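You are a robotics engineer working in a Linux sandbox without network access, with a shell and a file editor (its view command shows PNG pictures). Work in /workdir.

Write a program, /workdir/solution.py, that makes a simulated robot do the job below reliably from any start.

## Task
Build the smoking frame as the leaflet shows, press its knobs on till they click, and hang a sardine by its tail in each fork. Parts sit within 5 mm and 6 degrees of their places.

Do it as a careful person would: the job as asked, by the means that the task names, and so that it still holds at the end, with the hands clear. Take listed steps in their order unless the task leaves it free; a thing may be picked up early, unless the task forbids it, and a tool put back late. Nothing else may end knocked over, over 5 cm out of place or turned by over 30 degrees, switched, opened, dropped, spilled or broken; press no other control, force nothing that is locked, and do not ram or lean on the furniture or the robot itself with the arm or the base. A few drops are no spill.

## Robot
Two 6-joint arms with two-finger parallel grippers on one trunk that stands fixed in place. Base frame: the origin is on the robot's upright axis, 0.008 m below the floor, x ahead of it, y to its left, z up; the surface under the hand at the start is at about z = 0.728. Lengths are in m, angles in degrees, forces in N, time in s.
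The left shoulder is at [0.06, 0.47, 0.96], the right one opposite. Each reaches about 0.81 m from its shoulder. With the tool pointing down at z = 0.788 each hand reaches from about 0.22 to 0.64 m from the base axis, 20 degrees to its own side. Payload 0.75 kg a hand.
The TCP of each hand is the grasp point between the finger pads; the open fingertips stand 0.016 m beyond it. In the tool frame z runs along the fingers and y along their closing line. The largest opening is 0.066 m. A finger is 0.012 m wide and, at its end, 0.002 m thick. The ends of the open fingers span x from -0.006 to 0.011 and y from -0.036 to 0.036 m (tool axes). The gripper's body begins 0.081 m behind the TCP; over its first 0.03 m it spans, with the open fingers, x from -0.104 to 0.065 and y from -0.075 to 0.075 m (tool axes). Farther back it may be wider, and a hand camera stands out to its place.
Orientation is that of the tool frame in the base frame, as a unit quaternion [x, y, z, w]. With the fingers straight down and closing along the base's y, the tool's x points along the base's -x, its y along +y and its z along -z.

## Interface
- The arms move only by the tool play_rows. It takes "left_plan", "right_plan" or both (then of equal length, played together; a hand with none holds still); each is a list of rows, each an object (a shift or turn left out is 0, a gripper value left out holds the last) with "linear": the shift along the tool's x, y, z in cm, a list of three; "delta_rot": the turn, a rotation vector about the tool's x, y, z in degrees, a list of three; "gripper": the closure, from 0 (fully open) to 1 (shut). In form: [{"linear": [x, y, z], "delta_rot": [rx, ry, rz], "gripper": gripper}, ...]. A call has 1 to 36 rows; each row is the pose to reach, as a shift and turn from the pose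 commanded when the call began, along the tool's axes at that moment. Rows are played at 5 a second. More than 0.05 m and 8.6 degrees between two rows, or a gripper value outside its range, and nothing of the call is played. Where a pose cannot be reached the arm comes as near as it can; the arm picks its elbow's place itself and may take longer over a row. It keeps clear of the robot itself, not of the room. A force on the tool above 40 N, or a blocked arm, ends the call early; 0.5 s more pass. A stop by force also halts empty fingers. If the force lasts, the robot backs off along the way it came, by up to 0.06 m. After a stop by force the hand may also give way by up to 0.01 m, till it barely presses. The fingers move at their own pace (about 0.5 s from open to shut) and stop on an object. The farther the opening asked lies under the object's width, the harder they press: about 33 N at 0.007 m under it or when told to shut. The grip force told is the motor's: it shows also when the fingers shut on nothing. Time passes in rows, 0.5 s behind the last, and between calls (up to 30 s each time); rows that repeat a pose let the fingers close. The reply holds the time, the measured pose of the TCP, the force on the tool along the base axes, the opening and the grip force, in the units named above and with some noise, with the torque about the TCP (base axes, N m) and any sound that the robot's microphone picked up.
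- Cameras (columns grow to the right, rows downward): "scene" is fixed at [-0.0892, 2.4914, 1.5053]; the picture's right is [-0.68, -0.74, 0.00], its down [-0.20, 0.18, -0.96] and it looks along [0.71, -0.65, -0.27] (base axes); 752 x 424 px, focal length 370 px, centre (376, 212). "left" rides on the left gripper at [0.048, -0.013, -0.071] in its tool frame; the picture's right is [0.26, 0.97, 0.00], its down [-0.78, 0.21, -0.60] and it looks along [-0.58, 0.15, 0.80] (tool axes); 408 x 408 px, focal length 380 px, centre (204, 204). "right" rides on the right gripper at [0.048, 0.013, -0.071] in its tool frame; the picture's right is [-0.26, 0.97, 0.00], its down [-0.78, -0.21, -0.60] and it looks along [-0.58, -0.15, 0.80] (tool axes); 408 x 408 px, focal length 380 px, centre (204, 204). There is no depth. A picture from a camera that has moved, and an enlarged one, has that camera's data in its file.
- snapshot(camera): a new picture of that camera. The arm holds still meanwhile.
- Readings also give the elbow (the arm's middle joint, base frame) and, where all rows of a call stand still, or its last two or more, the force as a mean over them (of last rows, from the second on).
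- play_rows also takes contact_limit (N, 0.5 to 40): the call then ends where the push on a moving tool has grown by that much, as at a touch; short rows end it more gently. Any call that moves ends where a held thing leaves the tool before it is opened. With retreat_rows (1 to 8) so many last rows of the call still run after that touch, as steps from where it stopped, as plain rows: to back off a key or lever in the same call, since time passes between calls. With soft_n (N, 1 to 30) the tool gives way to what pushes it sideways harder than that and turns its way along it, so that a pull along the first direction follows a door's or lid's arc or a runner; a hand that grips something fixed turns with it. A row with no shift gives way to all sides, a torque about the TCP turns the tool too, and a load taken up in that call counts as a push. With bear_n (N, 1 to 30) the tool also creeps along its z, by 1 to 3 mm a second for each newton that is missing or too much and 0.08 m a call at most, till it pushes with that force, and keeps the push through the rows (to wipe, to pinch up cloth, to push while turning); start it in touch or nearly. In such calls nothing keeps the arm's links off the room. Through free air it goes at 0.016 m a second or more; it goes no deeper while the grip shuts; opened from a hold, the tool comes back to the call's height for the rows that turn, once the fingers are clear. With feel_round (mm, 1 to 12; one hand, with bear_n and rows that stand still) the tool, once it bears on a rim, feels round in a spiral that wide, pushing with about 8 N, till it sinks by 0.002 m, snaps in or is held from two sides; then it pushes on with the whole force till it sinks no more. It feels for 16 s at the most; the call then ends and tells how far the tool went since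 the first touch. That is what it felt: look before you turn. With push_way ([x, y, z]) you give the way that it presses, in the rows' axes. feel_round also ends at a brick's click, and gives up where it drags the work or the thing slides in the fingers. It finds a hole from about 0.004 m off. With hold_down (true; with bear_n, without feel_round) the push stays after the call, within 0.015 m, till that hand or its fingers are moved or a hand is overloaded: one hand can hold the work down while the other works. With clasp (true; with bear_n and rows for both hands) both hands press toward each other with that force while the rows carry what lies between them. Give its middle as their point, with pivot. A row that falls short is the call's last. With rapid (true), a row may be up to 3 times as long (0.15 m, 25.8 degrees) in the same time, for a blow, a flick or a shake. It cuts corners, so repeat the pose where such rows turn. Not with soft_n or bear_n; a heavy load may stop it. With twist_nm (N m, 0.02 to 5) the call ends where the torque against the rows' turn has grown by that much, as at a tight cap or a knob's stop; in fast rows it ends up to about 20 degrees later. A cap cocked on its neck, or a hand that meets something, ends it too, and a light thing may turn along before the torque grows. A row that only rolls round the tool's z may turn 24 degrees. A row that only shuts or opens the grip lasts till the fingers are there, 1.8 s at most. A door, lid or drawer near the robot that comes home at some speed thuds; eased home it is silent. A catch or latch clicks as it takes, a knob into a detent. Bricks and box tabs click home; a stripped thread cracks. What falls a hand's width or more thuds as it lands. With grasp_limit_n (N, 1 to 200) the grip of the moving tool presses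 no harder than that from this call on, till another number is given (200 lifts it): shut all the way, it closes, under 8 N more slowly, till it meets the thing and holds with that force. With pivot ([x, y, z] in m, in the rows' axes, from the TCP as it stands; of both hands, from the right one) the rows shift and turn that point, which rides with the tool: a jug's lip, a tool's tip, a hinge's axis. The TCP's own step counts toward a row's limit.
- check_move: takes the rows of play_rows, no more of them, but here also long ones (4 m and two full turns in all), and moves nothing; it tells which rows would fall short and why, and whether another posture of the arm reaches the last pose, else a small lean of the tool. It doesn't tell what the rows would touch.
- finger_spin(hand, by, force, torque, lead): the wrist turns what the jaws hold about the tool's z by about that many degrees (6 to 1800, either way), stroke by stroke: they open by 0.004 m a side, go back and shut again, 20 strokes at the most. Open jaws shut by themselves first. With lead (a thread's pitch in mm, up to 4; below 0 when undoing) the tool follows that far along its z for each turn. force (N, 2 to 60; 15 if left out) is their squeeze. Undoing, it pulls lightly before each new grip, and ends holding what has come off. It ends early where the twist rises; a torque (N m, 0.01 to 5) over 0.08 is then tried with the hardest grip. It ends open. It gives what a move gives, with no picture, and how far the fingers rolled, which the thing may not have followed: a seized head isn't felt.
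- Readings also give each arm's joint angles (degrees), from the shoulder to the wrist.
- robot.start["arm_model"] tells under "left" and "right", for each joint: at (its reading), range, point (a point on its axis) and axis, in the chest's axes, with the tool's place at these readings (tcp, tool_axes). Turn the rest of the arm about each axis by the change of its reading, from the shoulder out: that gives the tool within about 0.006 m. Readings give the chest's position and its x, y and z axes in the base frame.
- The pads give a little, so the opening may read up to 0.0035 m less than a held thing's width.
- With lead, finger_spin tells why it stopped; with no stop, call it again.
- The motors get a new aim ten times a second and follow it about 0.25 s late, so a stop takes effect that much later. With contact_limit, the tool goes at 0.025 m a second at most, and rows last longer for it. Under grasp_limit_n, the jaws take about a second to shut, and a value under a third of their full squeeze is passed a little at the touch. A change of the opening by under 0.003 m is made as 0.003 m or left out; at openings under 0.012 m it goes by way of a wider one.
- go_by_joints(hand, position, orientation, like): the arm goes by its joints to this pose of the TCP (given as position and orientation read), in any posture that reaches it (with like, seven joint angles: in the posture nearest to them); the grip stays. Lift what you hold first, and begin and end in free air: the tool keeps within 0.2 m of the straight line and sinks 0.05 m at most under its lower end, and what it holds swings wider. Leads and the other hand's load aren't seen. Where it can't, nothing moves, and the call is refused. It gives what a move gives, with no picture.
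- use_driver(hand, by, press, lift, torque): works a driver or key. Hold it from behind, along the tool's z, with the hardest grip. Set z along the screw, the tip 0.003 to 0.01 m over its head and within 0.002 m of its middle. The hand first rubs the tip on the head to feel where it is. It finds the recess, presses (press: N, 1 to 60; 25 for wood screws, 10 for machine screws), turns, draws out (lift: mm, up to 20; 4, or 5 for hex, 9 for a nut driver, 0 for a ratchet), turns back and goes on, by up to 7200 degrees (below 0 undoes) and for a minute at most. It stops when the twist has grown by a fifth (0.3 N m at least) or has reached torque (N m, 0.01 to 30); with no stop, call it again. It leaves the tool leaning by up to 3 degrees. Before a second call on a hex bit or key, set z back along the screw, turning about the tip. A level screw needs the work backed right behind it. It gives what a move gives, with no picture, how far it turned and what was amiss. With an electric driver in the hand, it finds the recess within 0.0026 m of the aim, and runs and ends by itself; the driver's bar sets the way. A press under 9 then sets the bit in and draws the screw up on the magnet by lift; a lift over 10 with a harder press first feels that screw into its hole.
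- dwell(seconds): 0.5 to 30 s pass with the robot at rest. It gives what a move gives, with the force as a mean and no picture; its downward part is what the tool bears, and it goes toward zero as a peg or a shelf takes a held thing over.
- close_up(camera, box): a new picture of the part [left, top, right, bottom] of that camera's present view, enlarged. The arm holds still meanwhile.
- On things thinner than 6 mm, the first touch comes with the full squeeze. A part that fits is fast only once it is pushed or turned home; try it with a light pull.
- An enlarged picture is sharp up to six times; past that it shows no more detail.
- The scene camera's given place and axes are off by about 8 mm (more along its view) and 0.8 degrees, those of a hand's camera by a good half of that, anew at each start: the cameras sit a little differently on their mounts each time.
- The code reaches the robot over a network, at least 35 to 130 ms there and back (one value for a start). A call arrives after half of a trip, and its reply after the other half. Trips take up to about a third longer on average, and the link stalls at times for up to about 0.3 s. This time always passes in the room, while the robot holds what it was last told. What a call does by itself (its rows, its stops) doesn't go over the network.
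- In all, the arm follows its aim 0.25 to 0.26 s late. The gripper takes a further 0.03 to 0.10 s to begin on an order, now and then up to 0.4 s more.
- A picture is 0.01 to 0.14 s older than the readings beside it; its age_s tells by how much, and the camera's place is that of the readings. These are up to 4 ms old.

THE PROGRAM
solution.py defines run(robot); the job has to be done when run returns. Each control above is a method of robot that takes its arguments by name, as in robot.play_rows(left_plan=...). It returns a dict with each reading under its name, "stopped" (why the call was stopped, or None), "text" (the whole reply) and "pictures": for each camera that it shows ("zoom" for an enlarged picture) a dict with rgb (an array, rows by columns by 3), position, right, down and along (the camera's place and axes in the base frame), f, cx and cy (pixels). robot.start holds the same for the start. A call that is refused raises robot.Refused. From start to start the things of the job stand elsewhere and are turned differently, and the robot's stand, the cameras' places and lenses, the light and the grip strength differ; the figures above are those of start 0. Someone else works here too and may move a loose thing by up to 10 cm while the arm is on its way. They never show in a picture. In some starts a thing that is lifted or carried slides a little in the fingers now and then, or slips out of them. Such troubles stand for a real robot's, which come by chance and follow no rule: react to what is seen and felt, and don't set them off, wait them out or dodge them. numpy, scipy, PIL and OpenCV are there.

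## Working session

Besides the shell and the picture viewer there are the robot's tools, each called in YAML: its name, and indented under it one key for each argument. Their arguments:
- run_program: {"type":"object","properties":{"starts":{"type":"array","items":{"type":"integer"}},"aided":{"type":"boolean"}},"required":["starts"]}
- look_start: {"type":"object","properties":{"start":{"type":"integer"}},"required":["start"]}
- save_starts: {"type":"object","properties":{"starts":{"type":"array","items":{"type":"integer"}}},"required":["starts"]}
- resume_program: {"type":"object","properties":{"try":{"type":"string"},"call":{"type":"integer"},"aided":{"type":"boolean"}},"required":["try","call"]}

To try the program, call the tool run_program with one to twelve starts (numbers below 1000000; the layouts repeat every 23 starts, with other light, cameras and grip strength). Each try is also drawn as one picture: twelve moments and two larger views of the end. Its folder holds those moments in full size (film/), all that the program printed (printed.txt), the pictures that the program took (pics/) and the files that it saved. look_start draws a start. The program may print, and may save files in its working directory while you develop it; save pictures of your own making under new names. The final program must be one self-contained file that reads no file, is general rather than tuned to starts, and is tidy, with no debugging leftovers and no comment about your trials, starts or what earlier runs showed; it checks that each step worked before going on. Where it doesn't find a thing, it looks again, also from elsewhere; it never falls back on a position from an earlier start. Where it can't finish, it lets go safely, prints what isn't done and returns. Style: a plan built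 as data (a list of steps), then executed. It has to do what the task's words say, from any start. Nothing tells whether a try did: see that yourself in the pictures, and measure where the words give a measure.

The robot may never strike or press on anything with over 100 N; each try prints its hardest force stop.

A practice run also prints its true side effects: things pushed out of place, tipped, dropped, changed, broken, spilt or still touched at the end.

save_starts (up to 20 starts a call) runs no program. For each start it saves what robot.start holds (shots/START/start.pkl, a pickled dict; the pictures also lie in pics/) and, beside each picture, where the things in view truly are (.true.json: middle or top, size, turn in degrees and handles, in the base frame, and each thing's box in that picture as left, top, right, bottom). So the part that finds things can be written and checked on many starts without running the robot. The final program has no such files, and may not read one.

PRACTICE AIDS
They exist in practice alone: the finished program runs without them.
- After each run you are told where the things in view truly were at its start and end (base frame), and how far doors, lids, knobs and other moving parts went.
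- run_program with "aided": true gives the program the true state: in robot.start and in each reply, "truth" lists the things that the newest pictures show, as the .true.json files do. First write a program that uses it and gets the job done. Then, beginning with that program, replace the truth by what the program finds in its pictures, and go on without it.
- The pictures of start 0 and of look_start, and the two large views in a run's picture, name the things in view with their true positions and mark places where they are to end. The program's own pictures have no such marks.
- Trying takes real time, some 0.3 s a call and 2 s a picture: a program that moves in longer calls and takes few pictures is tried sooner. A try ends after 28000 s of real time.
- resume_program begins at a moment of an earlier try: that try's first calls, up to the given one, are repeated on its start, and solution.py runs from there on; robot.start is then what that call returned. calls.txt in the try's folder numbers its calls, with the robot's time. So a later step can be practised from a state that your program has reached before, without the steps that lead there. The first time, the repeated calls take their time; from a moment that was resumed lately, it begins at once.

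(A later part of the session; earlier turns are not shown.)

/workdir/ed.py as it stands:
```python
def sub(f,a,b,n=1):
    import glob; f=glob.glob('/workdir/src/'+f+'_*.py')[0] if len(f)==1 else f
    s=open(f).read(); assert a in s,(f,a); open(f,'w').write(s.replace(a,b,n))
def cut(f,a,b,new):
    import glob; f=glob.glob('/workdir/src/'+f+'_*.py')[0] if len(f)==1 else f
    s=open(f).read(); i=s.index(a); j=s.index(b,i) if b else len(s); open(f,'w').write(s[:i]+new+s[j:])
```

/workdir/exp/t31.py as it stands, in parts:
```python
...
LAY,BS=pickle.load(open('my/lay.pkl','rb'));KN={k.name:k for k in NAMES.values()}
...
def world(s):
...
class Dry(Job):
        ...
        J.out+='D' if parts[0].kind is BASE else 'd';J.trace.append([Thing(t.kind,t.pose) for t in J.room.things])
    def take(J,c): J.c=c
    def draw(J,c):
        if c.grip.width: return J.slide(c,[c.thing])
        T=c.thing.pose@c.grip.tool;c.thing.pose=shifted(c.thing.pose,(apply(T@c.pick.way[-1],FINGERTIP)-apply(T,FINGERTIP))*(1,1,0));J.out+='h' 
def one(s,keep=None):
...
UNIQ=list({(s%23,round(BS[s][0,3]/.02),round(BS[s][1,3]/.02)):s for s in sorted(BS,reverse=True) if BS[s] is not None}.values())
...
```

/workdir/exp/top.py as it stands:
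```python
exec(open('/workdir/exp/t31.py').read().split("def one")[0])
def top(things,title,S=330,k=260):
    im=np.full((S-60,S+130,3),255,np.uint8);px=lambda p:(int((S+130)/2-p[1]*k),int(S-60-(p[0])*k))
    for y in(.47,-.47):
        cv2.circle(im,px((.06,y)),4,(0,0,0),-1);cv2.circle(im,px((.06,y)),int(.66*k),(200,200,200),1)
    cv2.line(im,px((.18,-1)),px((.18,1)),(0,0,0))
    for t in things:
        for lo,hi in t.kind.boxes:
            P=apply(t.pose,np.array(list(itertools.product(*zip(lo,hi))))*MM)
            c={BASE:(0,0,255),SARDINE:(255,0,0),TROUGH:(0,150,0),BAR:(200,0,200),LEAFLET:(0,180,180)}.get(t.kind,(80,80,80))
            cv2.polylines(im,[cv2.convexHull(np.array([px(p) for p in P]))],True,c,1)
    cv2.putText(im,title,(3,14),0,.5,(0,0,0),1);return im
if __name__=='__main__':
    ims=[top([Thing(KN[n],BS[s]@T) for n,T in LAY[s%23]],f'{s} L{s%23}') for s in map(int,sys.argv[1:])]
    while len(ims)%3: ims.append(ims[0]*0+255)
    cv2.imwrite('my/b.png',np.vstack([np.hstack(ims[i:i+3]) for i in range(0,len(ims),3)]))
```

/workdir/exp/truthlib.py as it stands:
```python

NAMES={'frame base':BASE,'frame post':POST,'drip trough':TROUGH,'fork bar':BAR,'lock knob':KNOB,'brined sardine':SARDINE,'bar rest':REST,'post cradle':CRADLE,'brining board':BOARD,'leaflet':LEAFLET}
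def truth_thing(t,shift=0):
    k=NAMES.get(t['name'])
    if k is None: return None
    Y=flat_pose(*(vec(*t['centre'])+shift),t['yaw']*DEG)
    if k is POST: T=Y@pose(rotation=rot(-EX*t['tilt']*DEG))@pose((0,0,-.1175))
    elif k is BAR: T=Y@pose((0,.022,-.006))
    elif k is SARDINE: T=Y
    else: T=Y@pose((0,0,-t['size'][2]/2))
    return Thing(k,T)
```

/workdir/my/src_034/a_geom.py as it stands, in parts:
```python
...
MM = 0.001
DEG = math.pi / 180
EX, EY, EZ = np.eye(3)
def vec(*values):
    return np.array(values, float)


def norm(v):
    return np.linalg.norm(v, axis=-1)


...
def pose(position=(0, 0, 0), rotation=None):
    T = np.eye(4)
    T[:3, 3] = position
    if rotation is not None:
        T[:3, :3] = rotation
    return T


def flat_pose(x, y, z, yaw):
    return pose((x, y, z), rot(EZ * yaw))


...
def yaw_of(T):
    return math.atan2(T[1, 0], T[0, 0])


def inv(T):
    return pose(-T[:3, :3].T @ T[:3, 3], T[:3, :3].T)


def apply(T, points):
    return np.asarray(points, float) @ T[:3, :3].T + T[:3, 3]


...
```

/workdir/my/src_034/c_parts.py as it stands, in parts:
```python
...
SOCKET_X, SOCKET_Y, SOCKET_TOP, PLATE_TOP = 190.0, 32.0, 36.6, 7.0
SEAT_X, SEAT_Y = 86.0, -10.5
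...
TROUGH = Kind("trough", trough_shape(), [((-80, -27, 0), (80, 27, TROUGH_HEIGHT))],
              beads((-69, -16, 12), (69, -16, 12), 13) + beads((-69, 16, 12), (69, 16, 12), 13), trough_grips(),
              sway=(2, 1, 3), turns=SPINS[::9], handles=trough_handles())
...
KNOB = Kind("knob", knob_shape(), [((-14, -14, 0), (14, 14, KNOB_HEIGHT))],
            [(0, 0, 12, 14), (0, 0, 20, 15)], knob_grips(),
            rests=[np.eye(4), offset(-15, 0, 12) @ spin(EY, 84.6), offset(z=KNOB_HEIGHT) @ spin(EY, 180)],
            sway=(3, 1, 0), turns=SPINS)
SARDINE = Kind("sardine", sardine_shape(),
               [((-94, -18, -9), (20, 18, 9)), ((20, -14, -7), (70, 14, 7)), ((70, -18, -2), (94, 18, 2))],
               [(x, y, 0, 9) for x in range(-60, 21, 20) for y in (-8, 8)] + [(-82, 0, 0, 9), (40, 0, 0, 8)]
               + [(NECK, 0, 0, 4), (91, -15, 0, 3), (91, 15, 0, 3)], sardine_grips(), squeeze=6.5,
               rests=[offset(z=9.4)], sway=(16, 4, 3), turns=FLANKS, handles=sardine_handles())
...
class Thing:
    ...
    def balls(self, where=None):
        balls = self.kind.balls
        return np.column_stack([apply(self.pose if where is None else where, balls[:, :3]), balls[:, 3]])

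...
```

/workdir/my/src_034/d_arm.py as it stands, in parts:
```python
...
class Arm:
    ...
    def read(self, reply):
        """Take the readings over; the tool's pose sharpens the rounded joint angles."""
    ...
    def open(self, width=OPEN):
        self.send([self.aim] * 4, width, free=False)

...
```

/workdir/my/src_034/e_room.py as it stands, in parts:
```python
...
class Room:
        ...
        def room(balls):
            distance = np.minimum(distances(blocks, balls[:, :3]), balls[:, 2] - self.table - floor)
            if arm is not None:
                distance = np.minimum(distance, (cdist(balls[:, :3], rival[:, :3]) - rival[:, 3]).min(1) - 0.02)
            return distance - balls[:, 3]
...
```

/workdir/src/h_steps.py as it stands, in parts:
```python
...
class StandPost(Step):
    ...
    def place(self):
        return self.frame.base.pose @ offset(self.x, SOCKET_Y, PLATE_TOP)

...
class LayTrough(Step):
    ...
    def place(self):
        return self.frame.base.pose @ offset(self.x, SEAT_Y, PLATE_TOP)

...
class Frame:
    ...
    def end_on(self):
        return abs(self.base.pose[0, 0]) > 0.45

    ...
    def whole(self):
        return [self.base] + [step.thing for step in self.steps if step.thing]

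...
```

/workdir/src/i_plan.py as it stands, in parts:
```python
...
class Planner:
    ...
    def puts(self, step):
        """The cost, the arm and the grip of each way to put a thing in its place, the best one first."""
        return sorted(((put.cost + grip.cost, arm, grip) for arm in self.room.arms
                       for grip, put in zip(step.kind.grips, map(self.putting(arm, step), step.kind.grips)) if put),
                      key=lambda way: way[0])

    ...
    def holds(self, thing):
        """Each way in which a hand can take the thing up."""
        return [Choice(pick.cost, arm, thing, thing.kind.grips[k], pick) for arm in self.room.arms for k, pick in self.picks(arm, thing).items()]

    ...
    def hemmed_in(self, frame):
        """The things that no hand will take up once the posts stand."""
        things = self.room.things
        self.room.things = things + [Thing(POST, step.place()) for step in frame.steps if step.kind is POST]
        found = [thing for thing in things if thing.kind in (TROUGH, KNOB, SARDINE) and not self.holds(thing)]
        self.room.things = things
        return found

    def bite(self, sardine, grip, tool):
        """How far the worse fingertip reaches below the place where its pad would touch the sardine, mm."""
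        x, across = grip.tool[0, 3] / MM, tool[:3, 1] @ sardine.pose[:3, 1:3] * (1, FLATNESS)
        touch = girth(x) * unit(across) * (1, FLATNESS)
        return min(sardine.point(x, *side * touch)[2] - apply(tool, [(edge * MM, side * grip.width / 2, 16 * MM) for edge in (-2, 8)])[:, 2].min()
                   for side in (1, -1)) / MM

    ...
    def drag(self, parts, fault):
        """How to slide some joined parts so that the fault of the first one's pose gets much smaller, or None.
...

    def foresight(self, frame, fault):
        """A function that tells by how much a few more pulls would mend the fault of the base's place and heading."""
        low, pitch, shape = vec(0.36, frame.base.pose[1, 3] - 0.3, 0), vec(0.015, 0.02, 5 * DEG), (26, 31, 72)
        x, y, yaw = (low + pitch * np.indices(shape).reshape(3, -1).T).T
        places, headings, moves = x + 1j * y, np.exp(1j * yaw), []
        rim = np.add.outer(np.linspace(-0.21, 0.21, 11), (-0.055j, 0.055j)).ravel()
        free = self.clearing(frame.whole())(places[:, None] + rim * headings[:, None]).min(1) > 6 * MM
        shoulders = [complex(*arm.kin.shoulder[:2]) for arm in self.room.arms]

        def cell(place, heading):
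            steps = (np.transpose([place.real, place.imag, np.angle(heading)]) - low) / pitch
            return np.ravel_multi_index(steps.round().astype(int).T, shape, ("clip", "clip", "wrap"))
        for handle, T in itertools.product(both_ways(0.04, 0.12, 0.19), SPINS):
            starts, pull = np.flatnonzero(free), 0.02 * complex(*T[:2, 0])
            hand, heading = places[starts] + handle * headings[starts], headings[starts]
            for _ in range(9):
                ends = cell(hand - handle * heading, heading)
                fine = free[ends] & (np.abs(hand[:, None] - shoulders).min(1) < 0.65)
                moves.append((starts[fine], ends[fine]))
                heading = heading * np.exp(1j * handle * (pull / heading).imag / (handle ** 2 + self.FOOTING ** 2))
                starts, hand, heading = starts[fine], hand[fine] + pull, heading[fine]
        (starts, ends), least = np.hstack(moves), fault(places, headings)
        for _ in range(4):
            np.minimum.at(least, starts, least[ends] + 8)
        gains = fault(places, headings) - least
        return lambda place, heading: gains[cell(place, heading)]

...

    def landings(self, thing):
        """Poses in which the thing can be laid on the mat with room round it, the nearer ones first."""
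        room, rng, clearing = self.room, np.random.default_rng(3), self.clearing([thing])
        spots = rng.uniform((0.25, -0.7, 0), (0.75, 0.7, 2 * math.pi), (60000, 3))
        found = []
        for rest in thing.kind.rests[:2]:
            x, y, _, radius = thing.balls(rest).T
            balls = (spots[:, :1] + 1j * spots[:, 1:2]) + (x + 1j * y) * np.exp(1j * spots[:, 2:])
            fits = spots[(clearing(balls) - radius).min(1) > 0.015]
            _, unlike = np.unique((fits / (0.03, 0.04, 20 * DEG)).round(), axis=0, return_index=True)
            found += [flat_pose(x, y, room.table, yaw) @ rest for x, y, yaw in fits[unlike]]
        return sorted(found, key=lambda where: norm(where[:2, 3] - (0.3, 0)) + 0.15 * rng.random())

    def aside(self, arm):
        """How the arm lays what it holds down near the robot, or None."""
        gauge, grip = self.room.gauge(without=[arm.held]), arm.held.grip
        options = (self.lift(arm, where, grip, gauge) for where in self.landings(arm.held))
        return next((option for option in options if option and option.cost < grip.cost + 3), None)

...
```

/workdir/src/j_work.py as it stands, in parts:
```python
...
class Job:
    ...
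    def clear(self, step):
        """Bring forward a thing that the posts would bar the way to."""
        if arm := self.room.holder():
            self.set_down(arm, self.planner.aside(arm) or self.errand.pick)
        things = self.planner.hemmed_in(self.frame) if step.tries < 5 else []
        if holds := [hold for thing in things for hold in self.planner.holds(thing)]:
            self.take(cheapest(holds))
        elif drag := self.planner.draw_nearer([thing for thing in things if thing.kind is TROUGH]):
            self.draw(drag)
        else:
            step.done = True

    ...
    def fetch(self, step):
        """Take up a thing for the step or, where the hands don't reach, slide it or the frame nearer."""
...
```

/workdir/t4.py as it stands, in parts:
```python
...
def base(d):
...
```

```bash
cd /workdir && cat > exp/t63.py <<'E'
exec(open('/workdir/exp/t31.py').read().split("if __name__")[0])
exec('def top'+open('/workdir/exp/top.py').read().split('def top')[1].split("if __name__")[0])
def f(s):
    keep=[];r=one(s,keep);L,F,P=world(s);ims=[]
    for k,th in enumerate([L.room.things]+keep[:5]):
        im=top(th,f'{s}.{k}',380,310)
        T,h=L.room.mat;Q=apply(inv(T[0]),np.array([(1,1,0),(1,-1,0),(-1,-1,0),(-1,1,0)])*h[0])
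        cv2.polylines(im,[np.array([(int(255-p[1]*310),int(320-p[0]*310)) for p in Q])],True,(0,200,0),1);ims.append(im)
    while len(ims)%3: ims.append(ims[0]*0+255)
    return r,ims
if __name__=='__main__':
    import multiprocessing as mp
    ims=[]
    with mp.Pool(2) as p:
        for r,i in p.imap(f,[int(a) for a in sys.argv[1:]]): print(r);ims+=i
    cv2.imwrite('my/b.png',np.vstack([np.hstack(ims[i:i+3]) for i in range(0,len(ims),3)]))
E
python exp/t63.py 22 87
```

```text
 22 L22 0.68 -0.18  -19 DDDl1 PUT r3 DDrel r2 l1 r3 r1 r2 r1 rel rel drel -> 0.55 -0.18 -27 48s
 87 L18 0.60 -0.06 -179 DDr1 PUT r5 Dr6 r2 r1 rel l1 l2 r5 r5 dPUT PUT -> 0.51 -0.13 -161 33s
```

View /workdir/my/b.png

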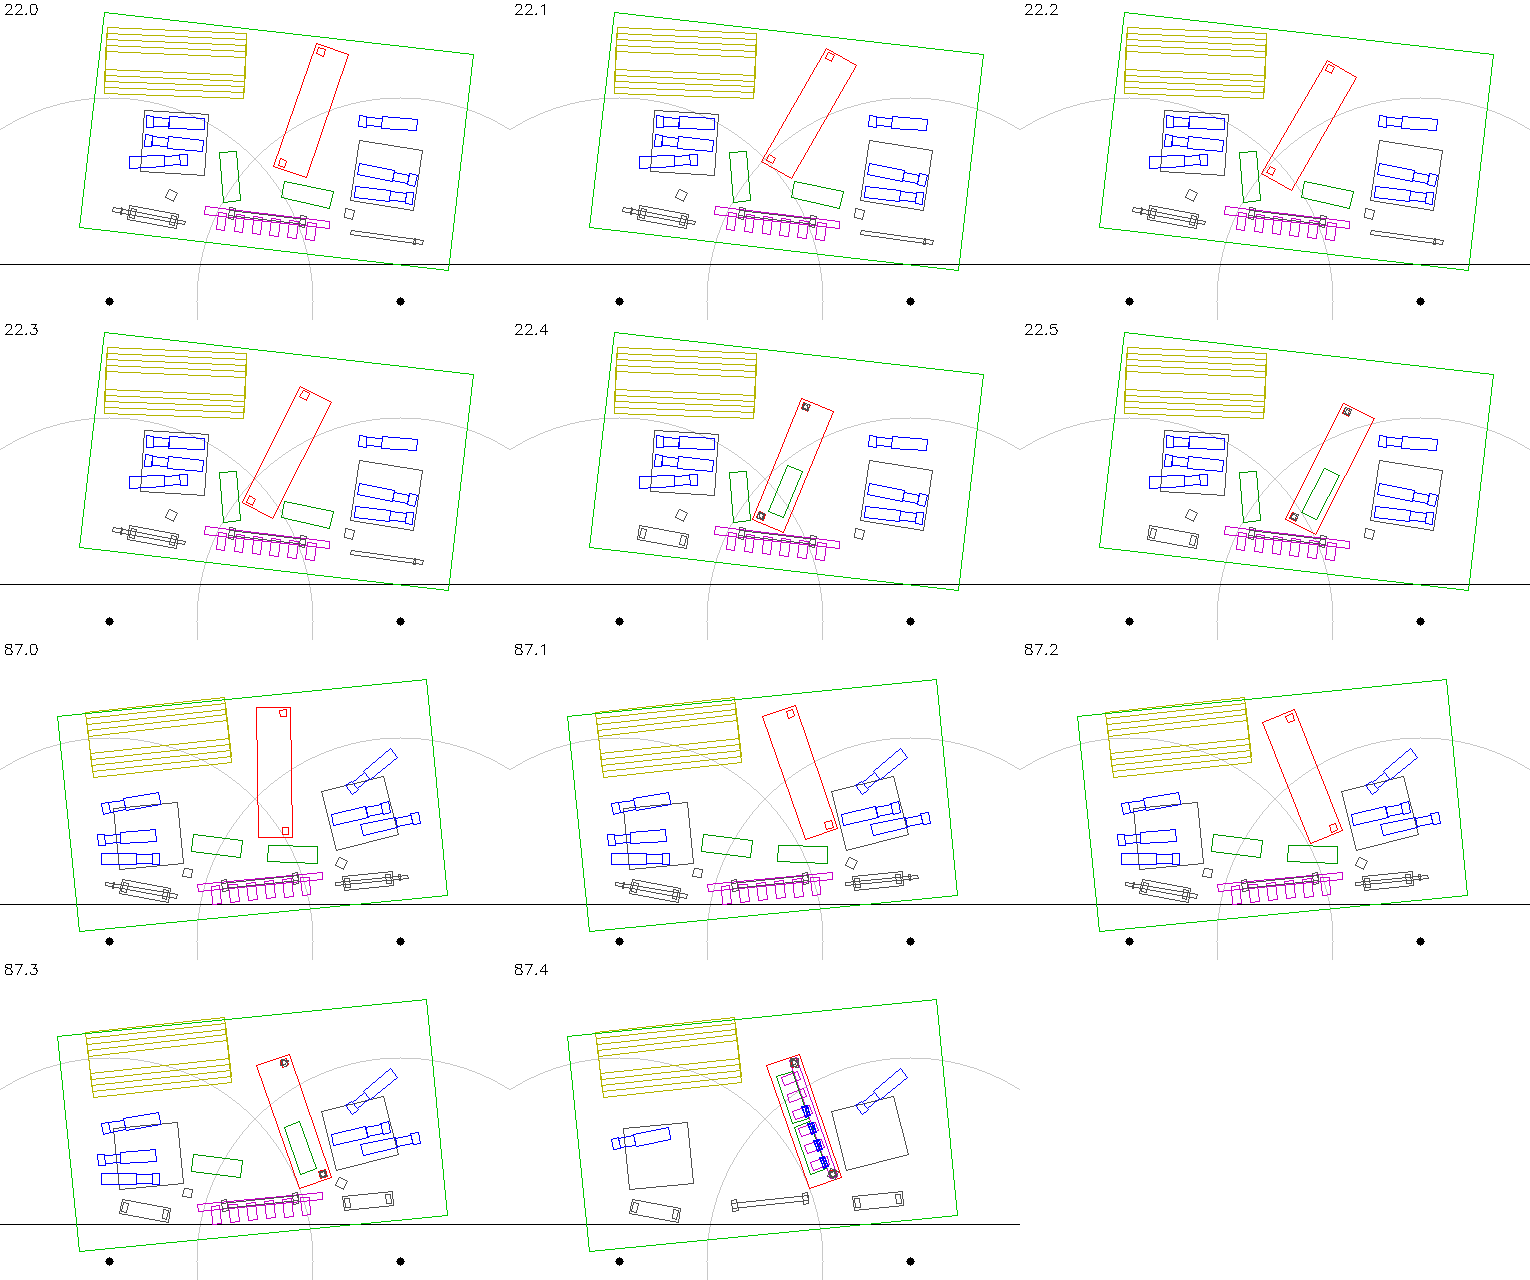

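```bash
cd /workdir && cat > exp/t64.py <<'E'
exec(open('/workdir/exp/t31.py').read().split("if __name__")[0])
def costs(a):
    x,y,yaw=a
    L,F,P=world(22);R=L.room
    F.base.pose=flat_pose(x,y,R.table,yaw*DEG);R.things=[F.base];out=[]
    for st in [s for s in F.steps if s.kind]:
        w=P.puts(st);out.append(f'{w[0][1].side[0]}{w[0][0]:.0f}' if w else '--')
        th=Thing(st.kind,st.place()@st.upright);st.thing=th;R.things.append(th)
    return f'{x:.2f} {y:+.2f} {yaw:4d}: '+' '.join(f'{o:>3}' for o in out)
if __name__=='__main__':
    import multiprocessing as mp
    with mp.Pool(2) as p:
        for r in p.imap(costs,[(x,y,yaw) for yaw in (-15,-30,-45,-60,165,150,135,120) for x in (.45,.5,.55,.6) for y in (-.17,-.03)]): print(r,flush=True)
E
time python exp/t64.py
```

```text
0.45 -0.17  -15:  l0  r0  r0  r0  r0  r0  r1  r0  r1  r0  r0  r0  r0
0.45 -0.03  -15:  l0  r1  r1  r2  l1  l0  r3  r0  r1  r0  r0  r0  r0
0.50 -0.17  -15:  r0  r0  r0  r1  r1  r0  r2  r0  r1  r0  r1  r0  r0
0.50 -0.03  -15:  r0  r4  r2  r4  l1  l0  r7  r0  r2  r0  r1  r0  r0
0.55 -0.17  -15:  r0  r1  r0  r1  r1  r0  r4  r0  r2  r0  r1  r0  r1
0.55 -0.03  -15:  l0  --  r3  r7  r2  l0  --  r0  --  r0  r2  r0  r1
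0.60 -0.17  -15:  r0  --  r1  r4  r2  r0  --  r0  --  r0  r2  r0  r1
0.60 -0.03  -15:  l0  --  r4  --  r3  l0  --  r0  --  r0  --  r1  r5
0.45 -0.17  -30:  l0  r0  r0  r0  r1  r0  r1  r0  r0  r0  r0  r0  r0
0.45 -0.03  -30:  r0  r0  r1  r2  l1  l0  r2  r0  r0  r0  r0  r0  r0
0.50 -0.17  -30:  r0  r0  r0  r1  r1  r0  r1  r0  r0  r0  r0  r0  r0
0.50 -0.03  -30:  l0  r1  r2  r4  l1  l0  r3  r0  r1  r0  r0  r0  r0
0.55 -0.17  -30:  r0  r1  r0  r2  r2  r0  r2  r0  r1  r0  r0  r0  r0
0.55 -0.03  -30:  l0  r6  r4  r6  r2  l0  --  r0  r2  r0  r1  r0  r0
0.60 -0.17  -30:  r0  r3  r1  r4  r2  r1  r6  r0  r2  r0  r1  r0  r0
0.60 -0.03  -30:  l0  --  r5  --  r3  l0  --  r0  --  r0  r3  r1  r1
0.45 -0.17  -45:  r0  r0  r0  r1  r1  r0  r1  r0  r0  r0  r0  r0  r0
0.45 -0.03  -45:  l0  r0  r2  r2  l1  l0  r1  r0  r0  r1  r0  r0  r0
0.50 -0.17  -45:  l0  r0  r0  r1  r1  r0  r1  r0  r0  r0  r0  r0  r0
0.50 -0.03  -45:  l0  r0  l3  r3  l1  l0  r2  r1  r0  r0  r0  r0  r0
0.55 -0.17  -45:  r0  r0  r1  r2  r1  r1  r2  r0  r0  r0  r0  r0  r0
0.55 -0.03  -45:  l0  r1  l3  r5  r2  l0  r3  r0  r0  r0  r0  r0  r0
0.60 -0.17  -45:  r0  r1  r2  r4  r2  r1  r3  r0  r1  r0  r0  r0  r0
0.60 -0.03  -45:  l0  r8  l5  --  r3  l0 r10  r0  r1  r0  r1  r0  r1
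0.45 -0.17  -60:  l0  r0  r1  r0  r1  l0  r0  r0  r0  r0  r0  r0  r0
0.45 -0.03  -60:  l0  r0  l1  r1  l1  l0  r1  r1  r0  r1  r0  r1  r0
0.50 -0.17  -60:  l0  r0  r1  r1  r1  l1  r1  r0  r0  r0  r0  r0  r0
0.50 -0.03  -60:  l0  r0  l2  r2  l1  l0  r1  r1  r0  r0  r0  r0  r0
0.55 -0.17  -60:  l0  r0  r1  r1  r1  l1  r1  r0  r0  r0  r0  r0  r0
0.55 -0.03  -60:  l0  r0  l2  r4  r2  l0  r2  r1  r0  r0  r0  r0  r0
0.60 -0.17  -60:  l0  r0  r3  r3  r2  l1  r2  r0  r0  r0  r0  r0  r0
0.60 -0.03  -60:  l0  r1  l5  r8  r3  l1  r3  l2  r0  r1  r0  r1  r0
0.45 -0.17  165:  r0  r0  r0  r0  r0  r1  r0  r2  l1  r2  l2  r2  r2
0.45 -0.03  165:  r0  r0  r3  l1  r1  r1  r0  r3  l0  r2  l0  l2  l1
0.50 -0.17  165:  r0  r0  r1  r0  r0  r1  r0  r3  l1  r2  r2  r2  r2
0.50 -0.03  165:  r1  l0  r5  l2  r1  r2  r0  r4  l0  r3  l1  r2  l2
0.55 -0.17  165:  r1  r0  r2  r1  r1  r2  r0  r5  l2  r3  r2  r2  r2
0.55 -0.03  165:  r3  l0 r10  l3  r2  r4  r0  --  l1  r3  l1  r3  r2
0.60 -0.17  165:  r2  r0  r5  r2  r1  r5  r0  --  r3  r4  r2  r3  r3
0.60 -0.03  165:  --  r0  --  l5  r3  --  r1  --  l1  --  r2  r3  r3
0.45 -0.17  150:  r0  l0  r1  r0  r0  r1  r0  r2  l1  r2  r3  r2  r2
0.45 -0.03  150:  r0  r0  r3  l1  l1  r1  l0  r2  l0  r2  l1  r2  l2
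0.50 -0.17  150:  r0  r0  r1  r0  r0  r1  r0  r2  l2  r2  r2  r2  r2
0.50 -0.03  150:  r0  l0  r5  l2  r2  r1  l0  r3  l1  r2  l1  r2  r2
0.55 -0.17  150:  r0  r0  r3  r1  r1  r1  r0  r3  r3  r2  r2  r2  r2
0.55 -0.03  150:  r1  r0 r10  l2  r2  r2  l0  r3  l1  r3  r2  r2  r3
0.60 -0.17  150:  r1  r0  r5  r2  r1  r2  r0  r4  r2  r3  r2  r2  r2
0.60 -0.03  150:  r3  l0  --  l5  r2  r4  l0  --  l2  r4  r3  r3  r4
0.45 -0.17  135:  r0  l0  r1  r0  r0  r0  r0  r3  l2  r2  --  r3  --
0.45 -0.03  135:  r0  l0  r3  l1  l1  r1  l0  r2  l1  r2  l2  r3  l8
0.50 -0.17  135:  r0  l0  r1  r1  r1  r1  r0  r2  r4  r2  r2  r2  r3
0.50 -0.03  135:  r0  r0  r4  l2  l1  r1  l0  r2  l1  r2  r3  r2  r2
0.55 -0.17  135:  r0  r0  r3  r1  r1  r1  r0  r2  r3  r2  r2  r2  r3
0.55 -0.03  135:  r0  l0  r7  l3  r2  r1  l0  r3  l2  r2  r2  r2  r3
0.60 -0.17  135:  r0  r0  r5  r3  r2  r1  r0  r3  r2  r2  r2  r2  r2
0.60 -0.03  135:  r1  l0  --  l5  r2  r2  l0  r4  r3  r3  r3  r3  r6
0.45 -0.17  120:  r0  l0  r0  r1  r0  r0  r0  r4  --  r5  --  --  --
0.45 -0.03  120:  r0  r0  r2  l3  l1  r0  l0  r3  l2  r4  --  --  --
0.50 -0.17  120:  r0  r0  r1  r1  r1  r0  r0  r3  --  r2  r4  r3  r6
0.50 -0.03  120:  r0  l0  r3  l4  l1  r1  l0  r2  l4  r2  r4  r2  r5
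0.55 -0.17  120:  r0  r0  r2  r2  r1  r1  r1  r2  r3  r2  r2  r2  r3
0.55 -0.03  120:  r0  l0  r5  l5  r2  r1  l0  r2  r5  r2  r3  r3  r3
0.60 -0.17  120:  r0  r0  r4  r4  r2  r1  r1  r2  r2  r2  r2  r2  r2
0.60 -0.03  120:  r0  l0  --  l9  r2  r1  l0  r3  r6  r3  r3  r3  r4
real	3m56.186s
user	7m43.672s
sys	0m0.160s
```

```bash
cd /workdir && cat > exp/t65.py <<'E'
exec(open('/workdir/exp/t31.py').read().split("if __name__")[0])
L,F,P=world(22);R=L.room;J=Dry(L,F,P);st=F.steps[1];st.tries=1
while not J.c:
    J.fetch(st);print(F.base.pose[:3,3],yaw_of(F.base.pose)/DEG)
for s in F.steps[1:3]: print(s.x,[(round(c,1),a.side) for c,a,g in P.puts(s)[:2]])
E
python exp/t65.py; cat src/e_room.py
```

```text
[ 0.667 -0.142  0.717] -29.786843639753368
[ 0.629 -0.111  0.717] -29.957614903488476
[ 0.605 -0.102  0.717] -26.876848633453474
[ 0.605 -0.102  0.717] -26.876848633453474
-190.0 [(np.float64(0.2), 'left'), (np.float64(0.2), 'left')]
190.0 []


# ---------------------------------------------------------------------------
# The room: what the arms have to keep clear of, and ways through it
# ---------------------------------------------------------------------------

def gripper_balls():
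    """Balls (x, y, z, radius, share of the opening) that cover the gripper in the tool's frame."""
    balls = []
    for side in (1, -1):
        for xs, y, z, r in (((-1, 3, 7.4), 0.8, 15, 1.1), ((-1.5, 7), 2.5, 10, 2.1), ((-3, 7), 4.8, 2, 3.5),
                            ((-6, 8), 7.8, -9, 5.5), ((-9, 8), 12.5, -25, 8.5), ((-15, 12), 16, -42, 11),
                            ((-19, 0, 18), 18, -58, 12), ((-10, 8), 18, -76, 13)):
            balls += [(x, side * y, z, r, side * 500) for x in xs]
    balls += [(x, y, -100, 20, 0) for x in (-15, 12) for y in (-58, -29, 0, 29, 58)]
    balls += [(-84, y, z, 22, 0) for y in (-8, 8) for z in (-105, -130)]
    balls += [(-50, 0, -135, 25, 0), (0, 0, -140, 38, 0), (0, 0, -195, 42, 0), (54, -13, -80, 15, 0), (54, 13, -80, 15, 0)]
    return np.array(balls, float) * MM


def block(T, low, high):
    """An obstacle: a box given by two corners (mm) in the frame T."""
    low, high = vec(*low) * MM, vec(*high) * MM
    return inv(T @ pose((low + high) / 2)), np.abs(high - low) / 2


def distances(blocks, points):
    """How far each point is from the nearest of the blocks; below zero inside one."""
    frames, halves = blocks
    x, y, z = (np.abs(frames[:, k, :3] @ points.T + frames[:, k, 3:]) - halves[:, k, None] for k in range(3))
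    outside = np.maximum(x, 0) ** 2 + np.maximum(y, 0) ** 2 + np.maximum(z, 0) ** 2
    return np.sqrt(outside.min(0)) + np.minimum(np.maximum(np.maximum(x, y), z).min(0), 0)


def bundle(blocks):
    return [np.array(part) for part in zip(*blocks)]


class Room:
    GRIPPER = gripper_balls()
    TRUNK_FRONT, TRUNK_TOP = 0.185, 0.838
    TRUNK = [block(pose((TRUNK_FRONT, 0, TRUNK_TOP)), (-580, -620, -63), (0, 620, 0)),
             block(np.eye(4), (-300, -90, 833), (-90, 90, 1600))]
    CLUTTER = 0.03   # a thing of this height may lie anywhere

    def __init__(self, arms):
        self.arms = arms
        self.table = 0.722
        self.things, self.mat = [], None
        self.unknown = self.unseen(-2000, 2000)
        self.rng = np.random.default_rng(0)

    def unseen(self, right, left, near=0):
        """Obstacles that stand for an unknown part of the table (mm): low things in front and tall ones behind."""
        return [block(pose(self.table * EZ), (max(x, near), right, 0), (2000, left, height)) for x, height in ((0, 80), (590, 280))]

    def all(self, kind):
        return [thing for thing in self.things if thing.kind is kind]

    def other(self, arm):
        return next(a for a in self.arms if a is not arm)

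    def holder(self):
        return next((arm for arm in self.arms if arm.held), None)

    def hand_balls(self, tool, width):
        centres = self.GRIPPER[:, :3] + np.outer(self.GRIPPER[:, 4], EY) * width
        return np.column_stack([apply(tool, centres), self.GRIPPER[:, 3]])

    def headroom(self, tool, width):
        """How far the hand is above the mat and the boards."""
        balls = self.hand_balls(tool, width)
        boards = bundle(self.unknown + [b for board in self.all(BOARD) for b in board.blocks()])
        over = distances(boards, balls[:, :3] * (1, 1, 0) + (self.table + 5 * MM) * EZ) < balls[:, 3] + 2 * MM
        return (balls[:, 2] - balls[:, 3] - self.table - BOARD_HEIGHT * MM * over).min()

    def balls(self, arm, q, width, load=None):
        tool, points, _ = arm.kin.chain(q)
        links = np.vstack([np.linspace(points[1], points[2], 7)[2:], np.linspace(points[2], points[3], 9)[1:]])
        balls = [self.hand_balls(tool, width), np.column_stack([links, np.full(len(links), 0.042)])]
        if load is not None:
            balls.append(np.column_stack([apply(tool, load[:, :3]), load[:, 3]]))
        return np.vstack(balls)

    def blocks(self, without):
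        return bundle(self.TRUNK + self.unknown + [b for t in self.things if t not in without for b in t.blocks()])

    def gauge(self, arm=None, without=(), floor=0.0):
        """A function that tells how much room each of some balls has; with an arm, the other arm counts."""
        blocks = self.blocks(without)
        if arm is not None:
            other = self.other(arm)
            rival = np.vstack([self.balls(other, q, other.width) for q in [other.q] + other.bound_for])

        def room(balls):
            distance = np.minimum(distances(blocks, balls[:, :3]), balls[:, 2] - self.table - floor)
            if arm is not None:
                distance = np.minimum(distance, (cdist(balls[:, :3], rival[:, :3]) - rival[:, 3]).min(1) - 0.02)
            return distance - balls[:, 3]
        return room


class Route:
    """The search for postures that lead an arm, with what it holds, through free air to a goal."""

    MARGIN = 0.03
    BACKMOST = -45 * DEG                  # how far a shoulder may lean back
    STRAIGHTEST = 40 * DEG                # how far an elbow may stretch
    SWING = vec(1, 1, 1, 0.5, 0.5, 0.4)   # how much each joint moves the hand

    def __init__(self, room, arm, goal):
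        self.room, self.arm, self.rng = room, arm, room.rng
        self.gauge = room.gauge(arm, [arm.held], Room.CLUTTER)
        self.load = arm.held.load() if arm.held else np.zeros((0, 4))
        self.start, self.goal = arm.q, goal
        self.ends = [(q, self.clearance(q) - 2 * MM) for q in (self.start, goal)]

    def clearance(self, q):
        balls = self.room.balls(self.arm, q, self.arm.width if self.arm.held else Arm.OPEN, self.load)
        links, load = np.split(balls[len(Room.GRIPPER):], [len(balls) - len(Room.GRIPPER) - len(self.load)])
        return min(self.gauge(balls).min(), cdist(links[:, :3], load[:, :3]).min(initial=1) - 0.05)

    def free(self, a, b):
        """Whether the way between two postures has room; near a tight end, it only has to lead out."""
        steps = np.linspace(b, a, 2 + int(np.abs((b - a) * self.SWING).max() / DEG))
        return all(self.clearance(q) >= min([self.MARGIN] + [has + 0.04 * np.abs(q - end).max() for end, has in self.ends])
                   for q in [b, *self.rng.permutation(steps[1:])])

    def allows(self, q):
        return (q is not None and self.arm.kin.slack(q) > 5 * DEG and abs(q[4]) > 15 * DEG
                and q[1] > self.BACKMOST and q[2] > self.STRAIGHTEST)

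    def escapes(self, q):
        """Postures above and behind this one."""
        T, kin = self.arm.kin.forward(q), self.arm.kin
        inward = unit((kin.shoulder - T[:3, 3]) * (1, 1, 0))
        return [kin.nearest(shifted(T, by * way), q) for by in (0.05, 0.1, 0.2) for way in (EZ, EZ + inward, -T[:3, 2])]

    def find(self):
        """Grow a tree of ways from each end till two meet; None if they don't."""
        if self.free(self.start, self.goal):
            return [self.goal]
        trees = [[self.start]], [[self.goal]]
        first = [q for pair in zip(self.escapes(self.start), self.escapes(self.goal)) for q in pair]
        for k in range(2500):
            tree, facing = trees[k % 2], trees[1 - k % 2]
            q = first[k] if k < len(first) else (
                tree[self.rng.integers(len(tree))][-1] + self.rng.normal(size=6) * self.rng.uniform(2, 20) * DEG / self.SWING)
            if not self.allows(q):
                continue
            near, far = (min(ways, key=lambda way: norm((way[-1] - q) * self.SWING)) for ways in (tree, facing))
            if self.free(near[-1], q):
                tree.append(near + [q])
                if self.free(far[-1], q):
                    way = near + [q] + far[::-1]
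                    return self.shortened(way[::-1] if k % 2 else way)
                if len(tree) > 150:
                    break
        return None

    def shortened(self, way):
        if len(way) == 1:
            return []
        k = next(k for k in range(len(way) - 1, 0, -1) if k == 1 or self.free(way[0], way[k]))
        return [way[k]] + self.shortened(way[k:])
```

```bash
cd /workdir && cp -r src my/src_fore && cat > /tmp/e.py <<'E'
from ed import *
cut('i','    def foresight(self, frame, fault):','    def landings(self, thing):','''    def overreach(self, where):
        """How much too far from the shoulders the sockets and the seats of a base in this pose are."""
        places = apply(where, vec(*[(side * x, y, 0) for x, y in ((SOCKET_X, SOCKET_Y), (SEAT_X, SEAT_Y)) for side in (1, -1)]) * MM)
        reaches = cdist(places[:, :2], [arm.kin.shoulder[:2] for arm in self.room.arms]).min(1)
        return norm(np.maximum(reaches - (0.66, 0.66, 0.61, 0.61), 0))

    def bring_round(self, frame):
        """How to slide the frame nearer: if it lies across with its forks away, only so near that a hand can reach through it."""
        base = frame.base
        x, across = (0.545, EY) if base.pose[1, 0] > 0.6 else (0.44, -EY)

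        def fault(where):
            shift, swing = where[:3, 3] - (x, *base.pose[1:3, 3]), (where[:3, 0] - across) * SOCKET_X * MM
            return 280 * (self.overreach(where) if frame.end_on() else norm([shift * (1, 0.35, 0), swing * (1, 0.5, 0)]))
        return self.drag(frame.whole(), fault)

''')
E
PYTHONPATH=. python /tmp/e.py; python - <<'E'
exec(open('/workdir/exp/t31.py').read().split("if __name__")[0])
print([(s,round(yaw_of(BS[s])/DEG)) for s in sorted(UNIQ) if abs(BS[s][0,0])>0.4])
E
time python exp/t31.py 22 87 45 68 18 91
```

```text
[(18, -179), (22, -19), (45, -19), (68, -19), (87, -179)]
 22 L22 0.68 -0.18  -19 DDr1 PUT r5 rel Dr2 l2 r3 r1 r1 r2 rel rel drel -> 0.55 -0.21 -18 26s
 87 L18 0.60 -0.06 -179 Dr1 PUT r9 r4 r3 Dl2 r2 l1 r4 l2 r4 r3 dPUT -> 0.50 -0.14 -178 35s
 45 L22 0.59 -0.52  -19 DDr0 r1 r1 r3 r5 r0 r2 r7 r3 r1 r2 r1 r2 -> 0.54 -0.46 -28 27s
 68 L22 0.63 -0.13  -19 DDl1 r5 r2 rel DDrel l1 r2 r1 r1 r1 rel rel rel -> 0.50 -0.10 -40 37s
 18 L18 0.62 +0.29 -179 Dl1 l3 l3 l1 l1 Dl0 l2 l0 l1 rel rel dl6 hhrel -> 0.50 0.31 -170 26s
 91 L22 0.59 -0.52  -19 DDr0 r1 r1 r3 r5 r0 r2 r7 r3 r1 r1 r1 r1 -> 0.54 -0.46 -28 27s
real	1m39.275s
user	2m55.819s
sys	0m0.569s
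```

```bash
cd /workdir && cat > /tmp/e.py <<'E'
from ed import *
sub('i','''    def bite(self, sardine''','''    def in_lane(self, frame, thing, where=None):
        """Whether a thing lies where a base that stands end on and too far off has to be drawn."""
        x, y, _ = np.abs(apply(inv(frame.base.pose), thing.balls(where)[:, :3])).T
        return frame.end_on() and self.overreach(frame.base.pose) > 0.06 and np.any((x < 0.37) & (y < 0.09))

    def bite(self, sardine''')
sub('i','''        found = [thing for thing in things if thing.kind in (TROUGH, KNOB, SARDINE) and not self.holds(thing)]
''','''        found = [thing for thing in things if thing.kind in (TROUGH, KNOB, SARDINE) and (self.in_lane(frame, thing) or not self.holds(thing))]
''')
sub('i','''"""The things that no hand will take up once the posts stand."""''','''"""The things that lie in the base's way, or that no hand will take up once the posts stand."""''')
sub('i','''    def aside(self, arm):''','''    def aside(self, arm, frame):''')
sub('i','''for where in self.landings(arm.held))''','''for where in self.landings(arm.held) if not self.in_lane(frame, arm.held, where))''')
sub('j','self.planner.aside(arm)','self.planner.aside(arm, self.frame)')
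sub('j','''"""Bring forward a thing that the posts would bar the way to."""''','''"""Lay aside a thing that bars the base's way, or that the posts would bar the way to."""''')
sub('exp/t31.py','''    for st in [s for s in F.steps if s.kind]:
''','''    st=F.steps[0]
    while not st.done:
        st.tries+=.5;J.c=None;J.clear(st)
        if J.c: J.c.arm.held=J.c.thing;J.c.thing.grip=J.c.grip;J.errand=J.c
    out.append(J.out or '.')
    for st in [s for s in F.steps if s.kind]:
''')
sub('exp/t31.py','''    def take(J,c): J.c=c
''','''    def take(J,c): J.c=c
    def set_down(J,arm,o):
        arm.held.pose=o.way;J.out+='a' if o is not J.errand.pick else 'X';arm.held=None;J.trace.append([Thing(t.kind,t.pose) for t in J.room.things])
''')
E
PYTHONPATH=. python /tmp/e.py; time python exp/t63.py 22 87 68
```

```text
 22 L22 0.68 -0.18  -19 a DDDl1 r1 rel REL r3 l1 r2 r0 r1 r2 rel rel drel -> 0.54 -0.15 -43 48s
 87 L18 0.60 -0.06 -179 a DDDDl3 r1 r3 l3 DREL r1 l1 l1 r1 l3 r4 r3 dREL -> 0.48 -0.10 152 54s
 68 L22 0.63 -0.13  -19 a DDDl1 r2 rel rel Drel l1 r2 r1 r1 r1 rel rel rel -> 0.50 -0.10 -41 52s
real	1m40.570s
user	2m32.892s
sys	0m0.906s
```

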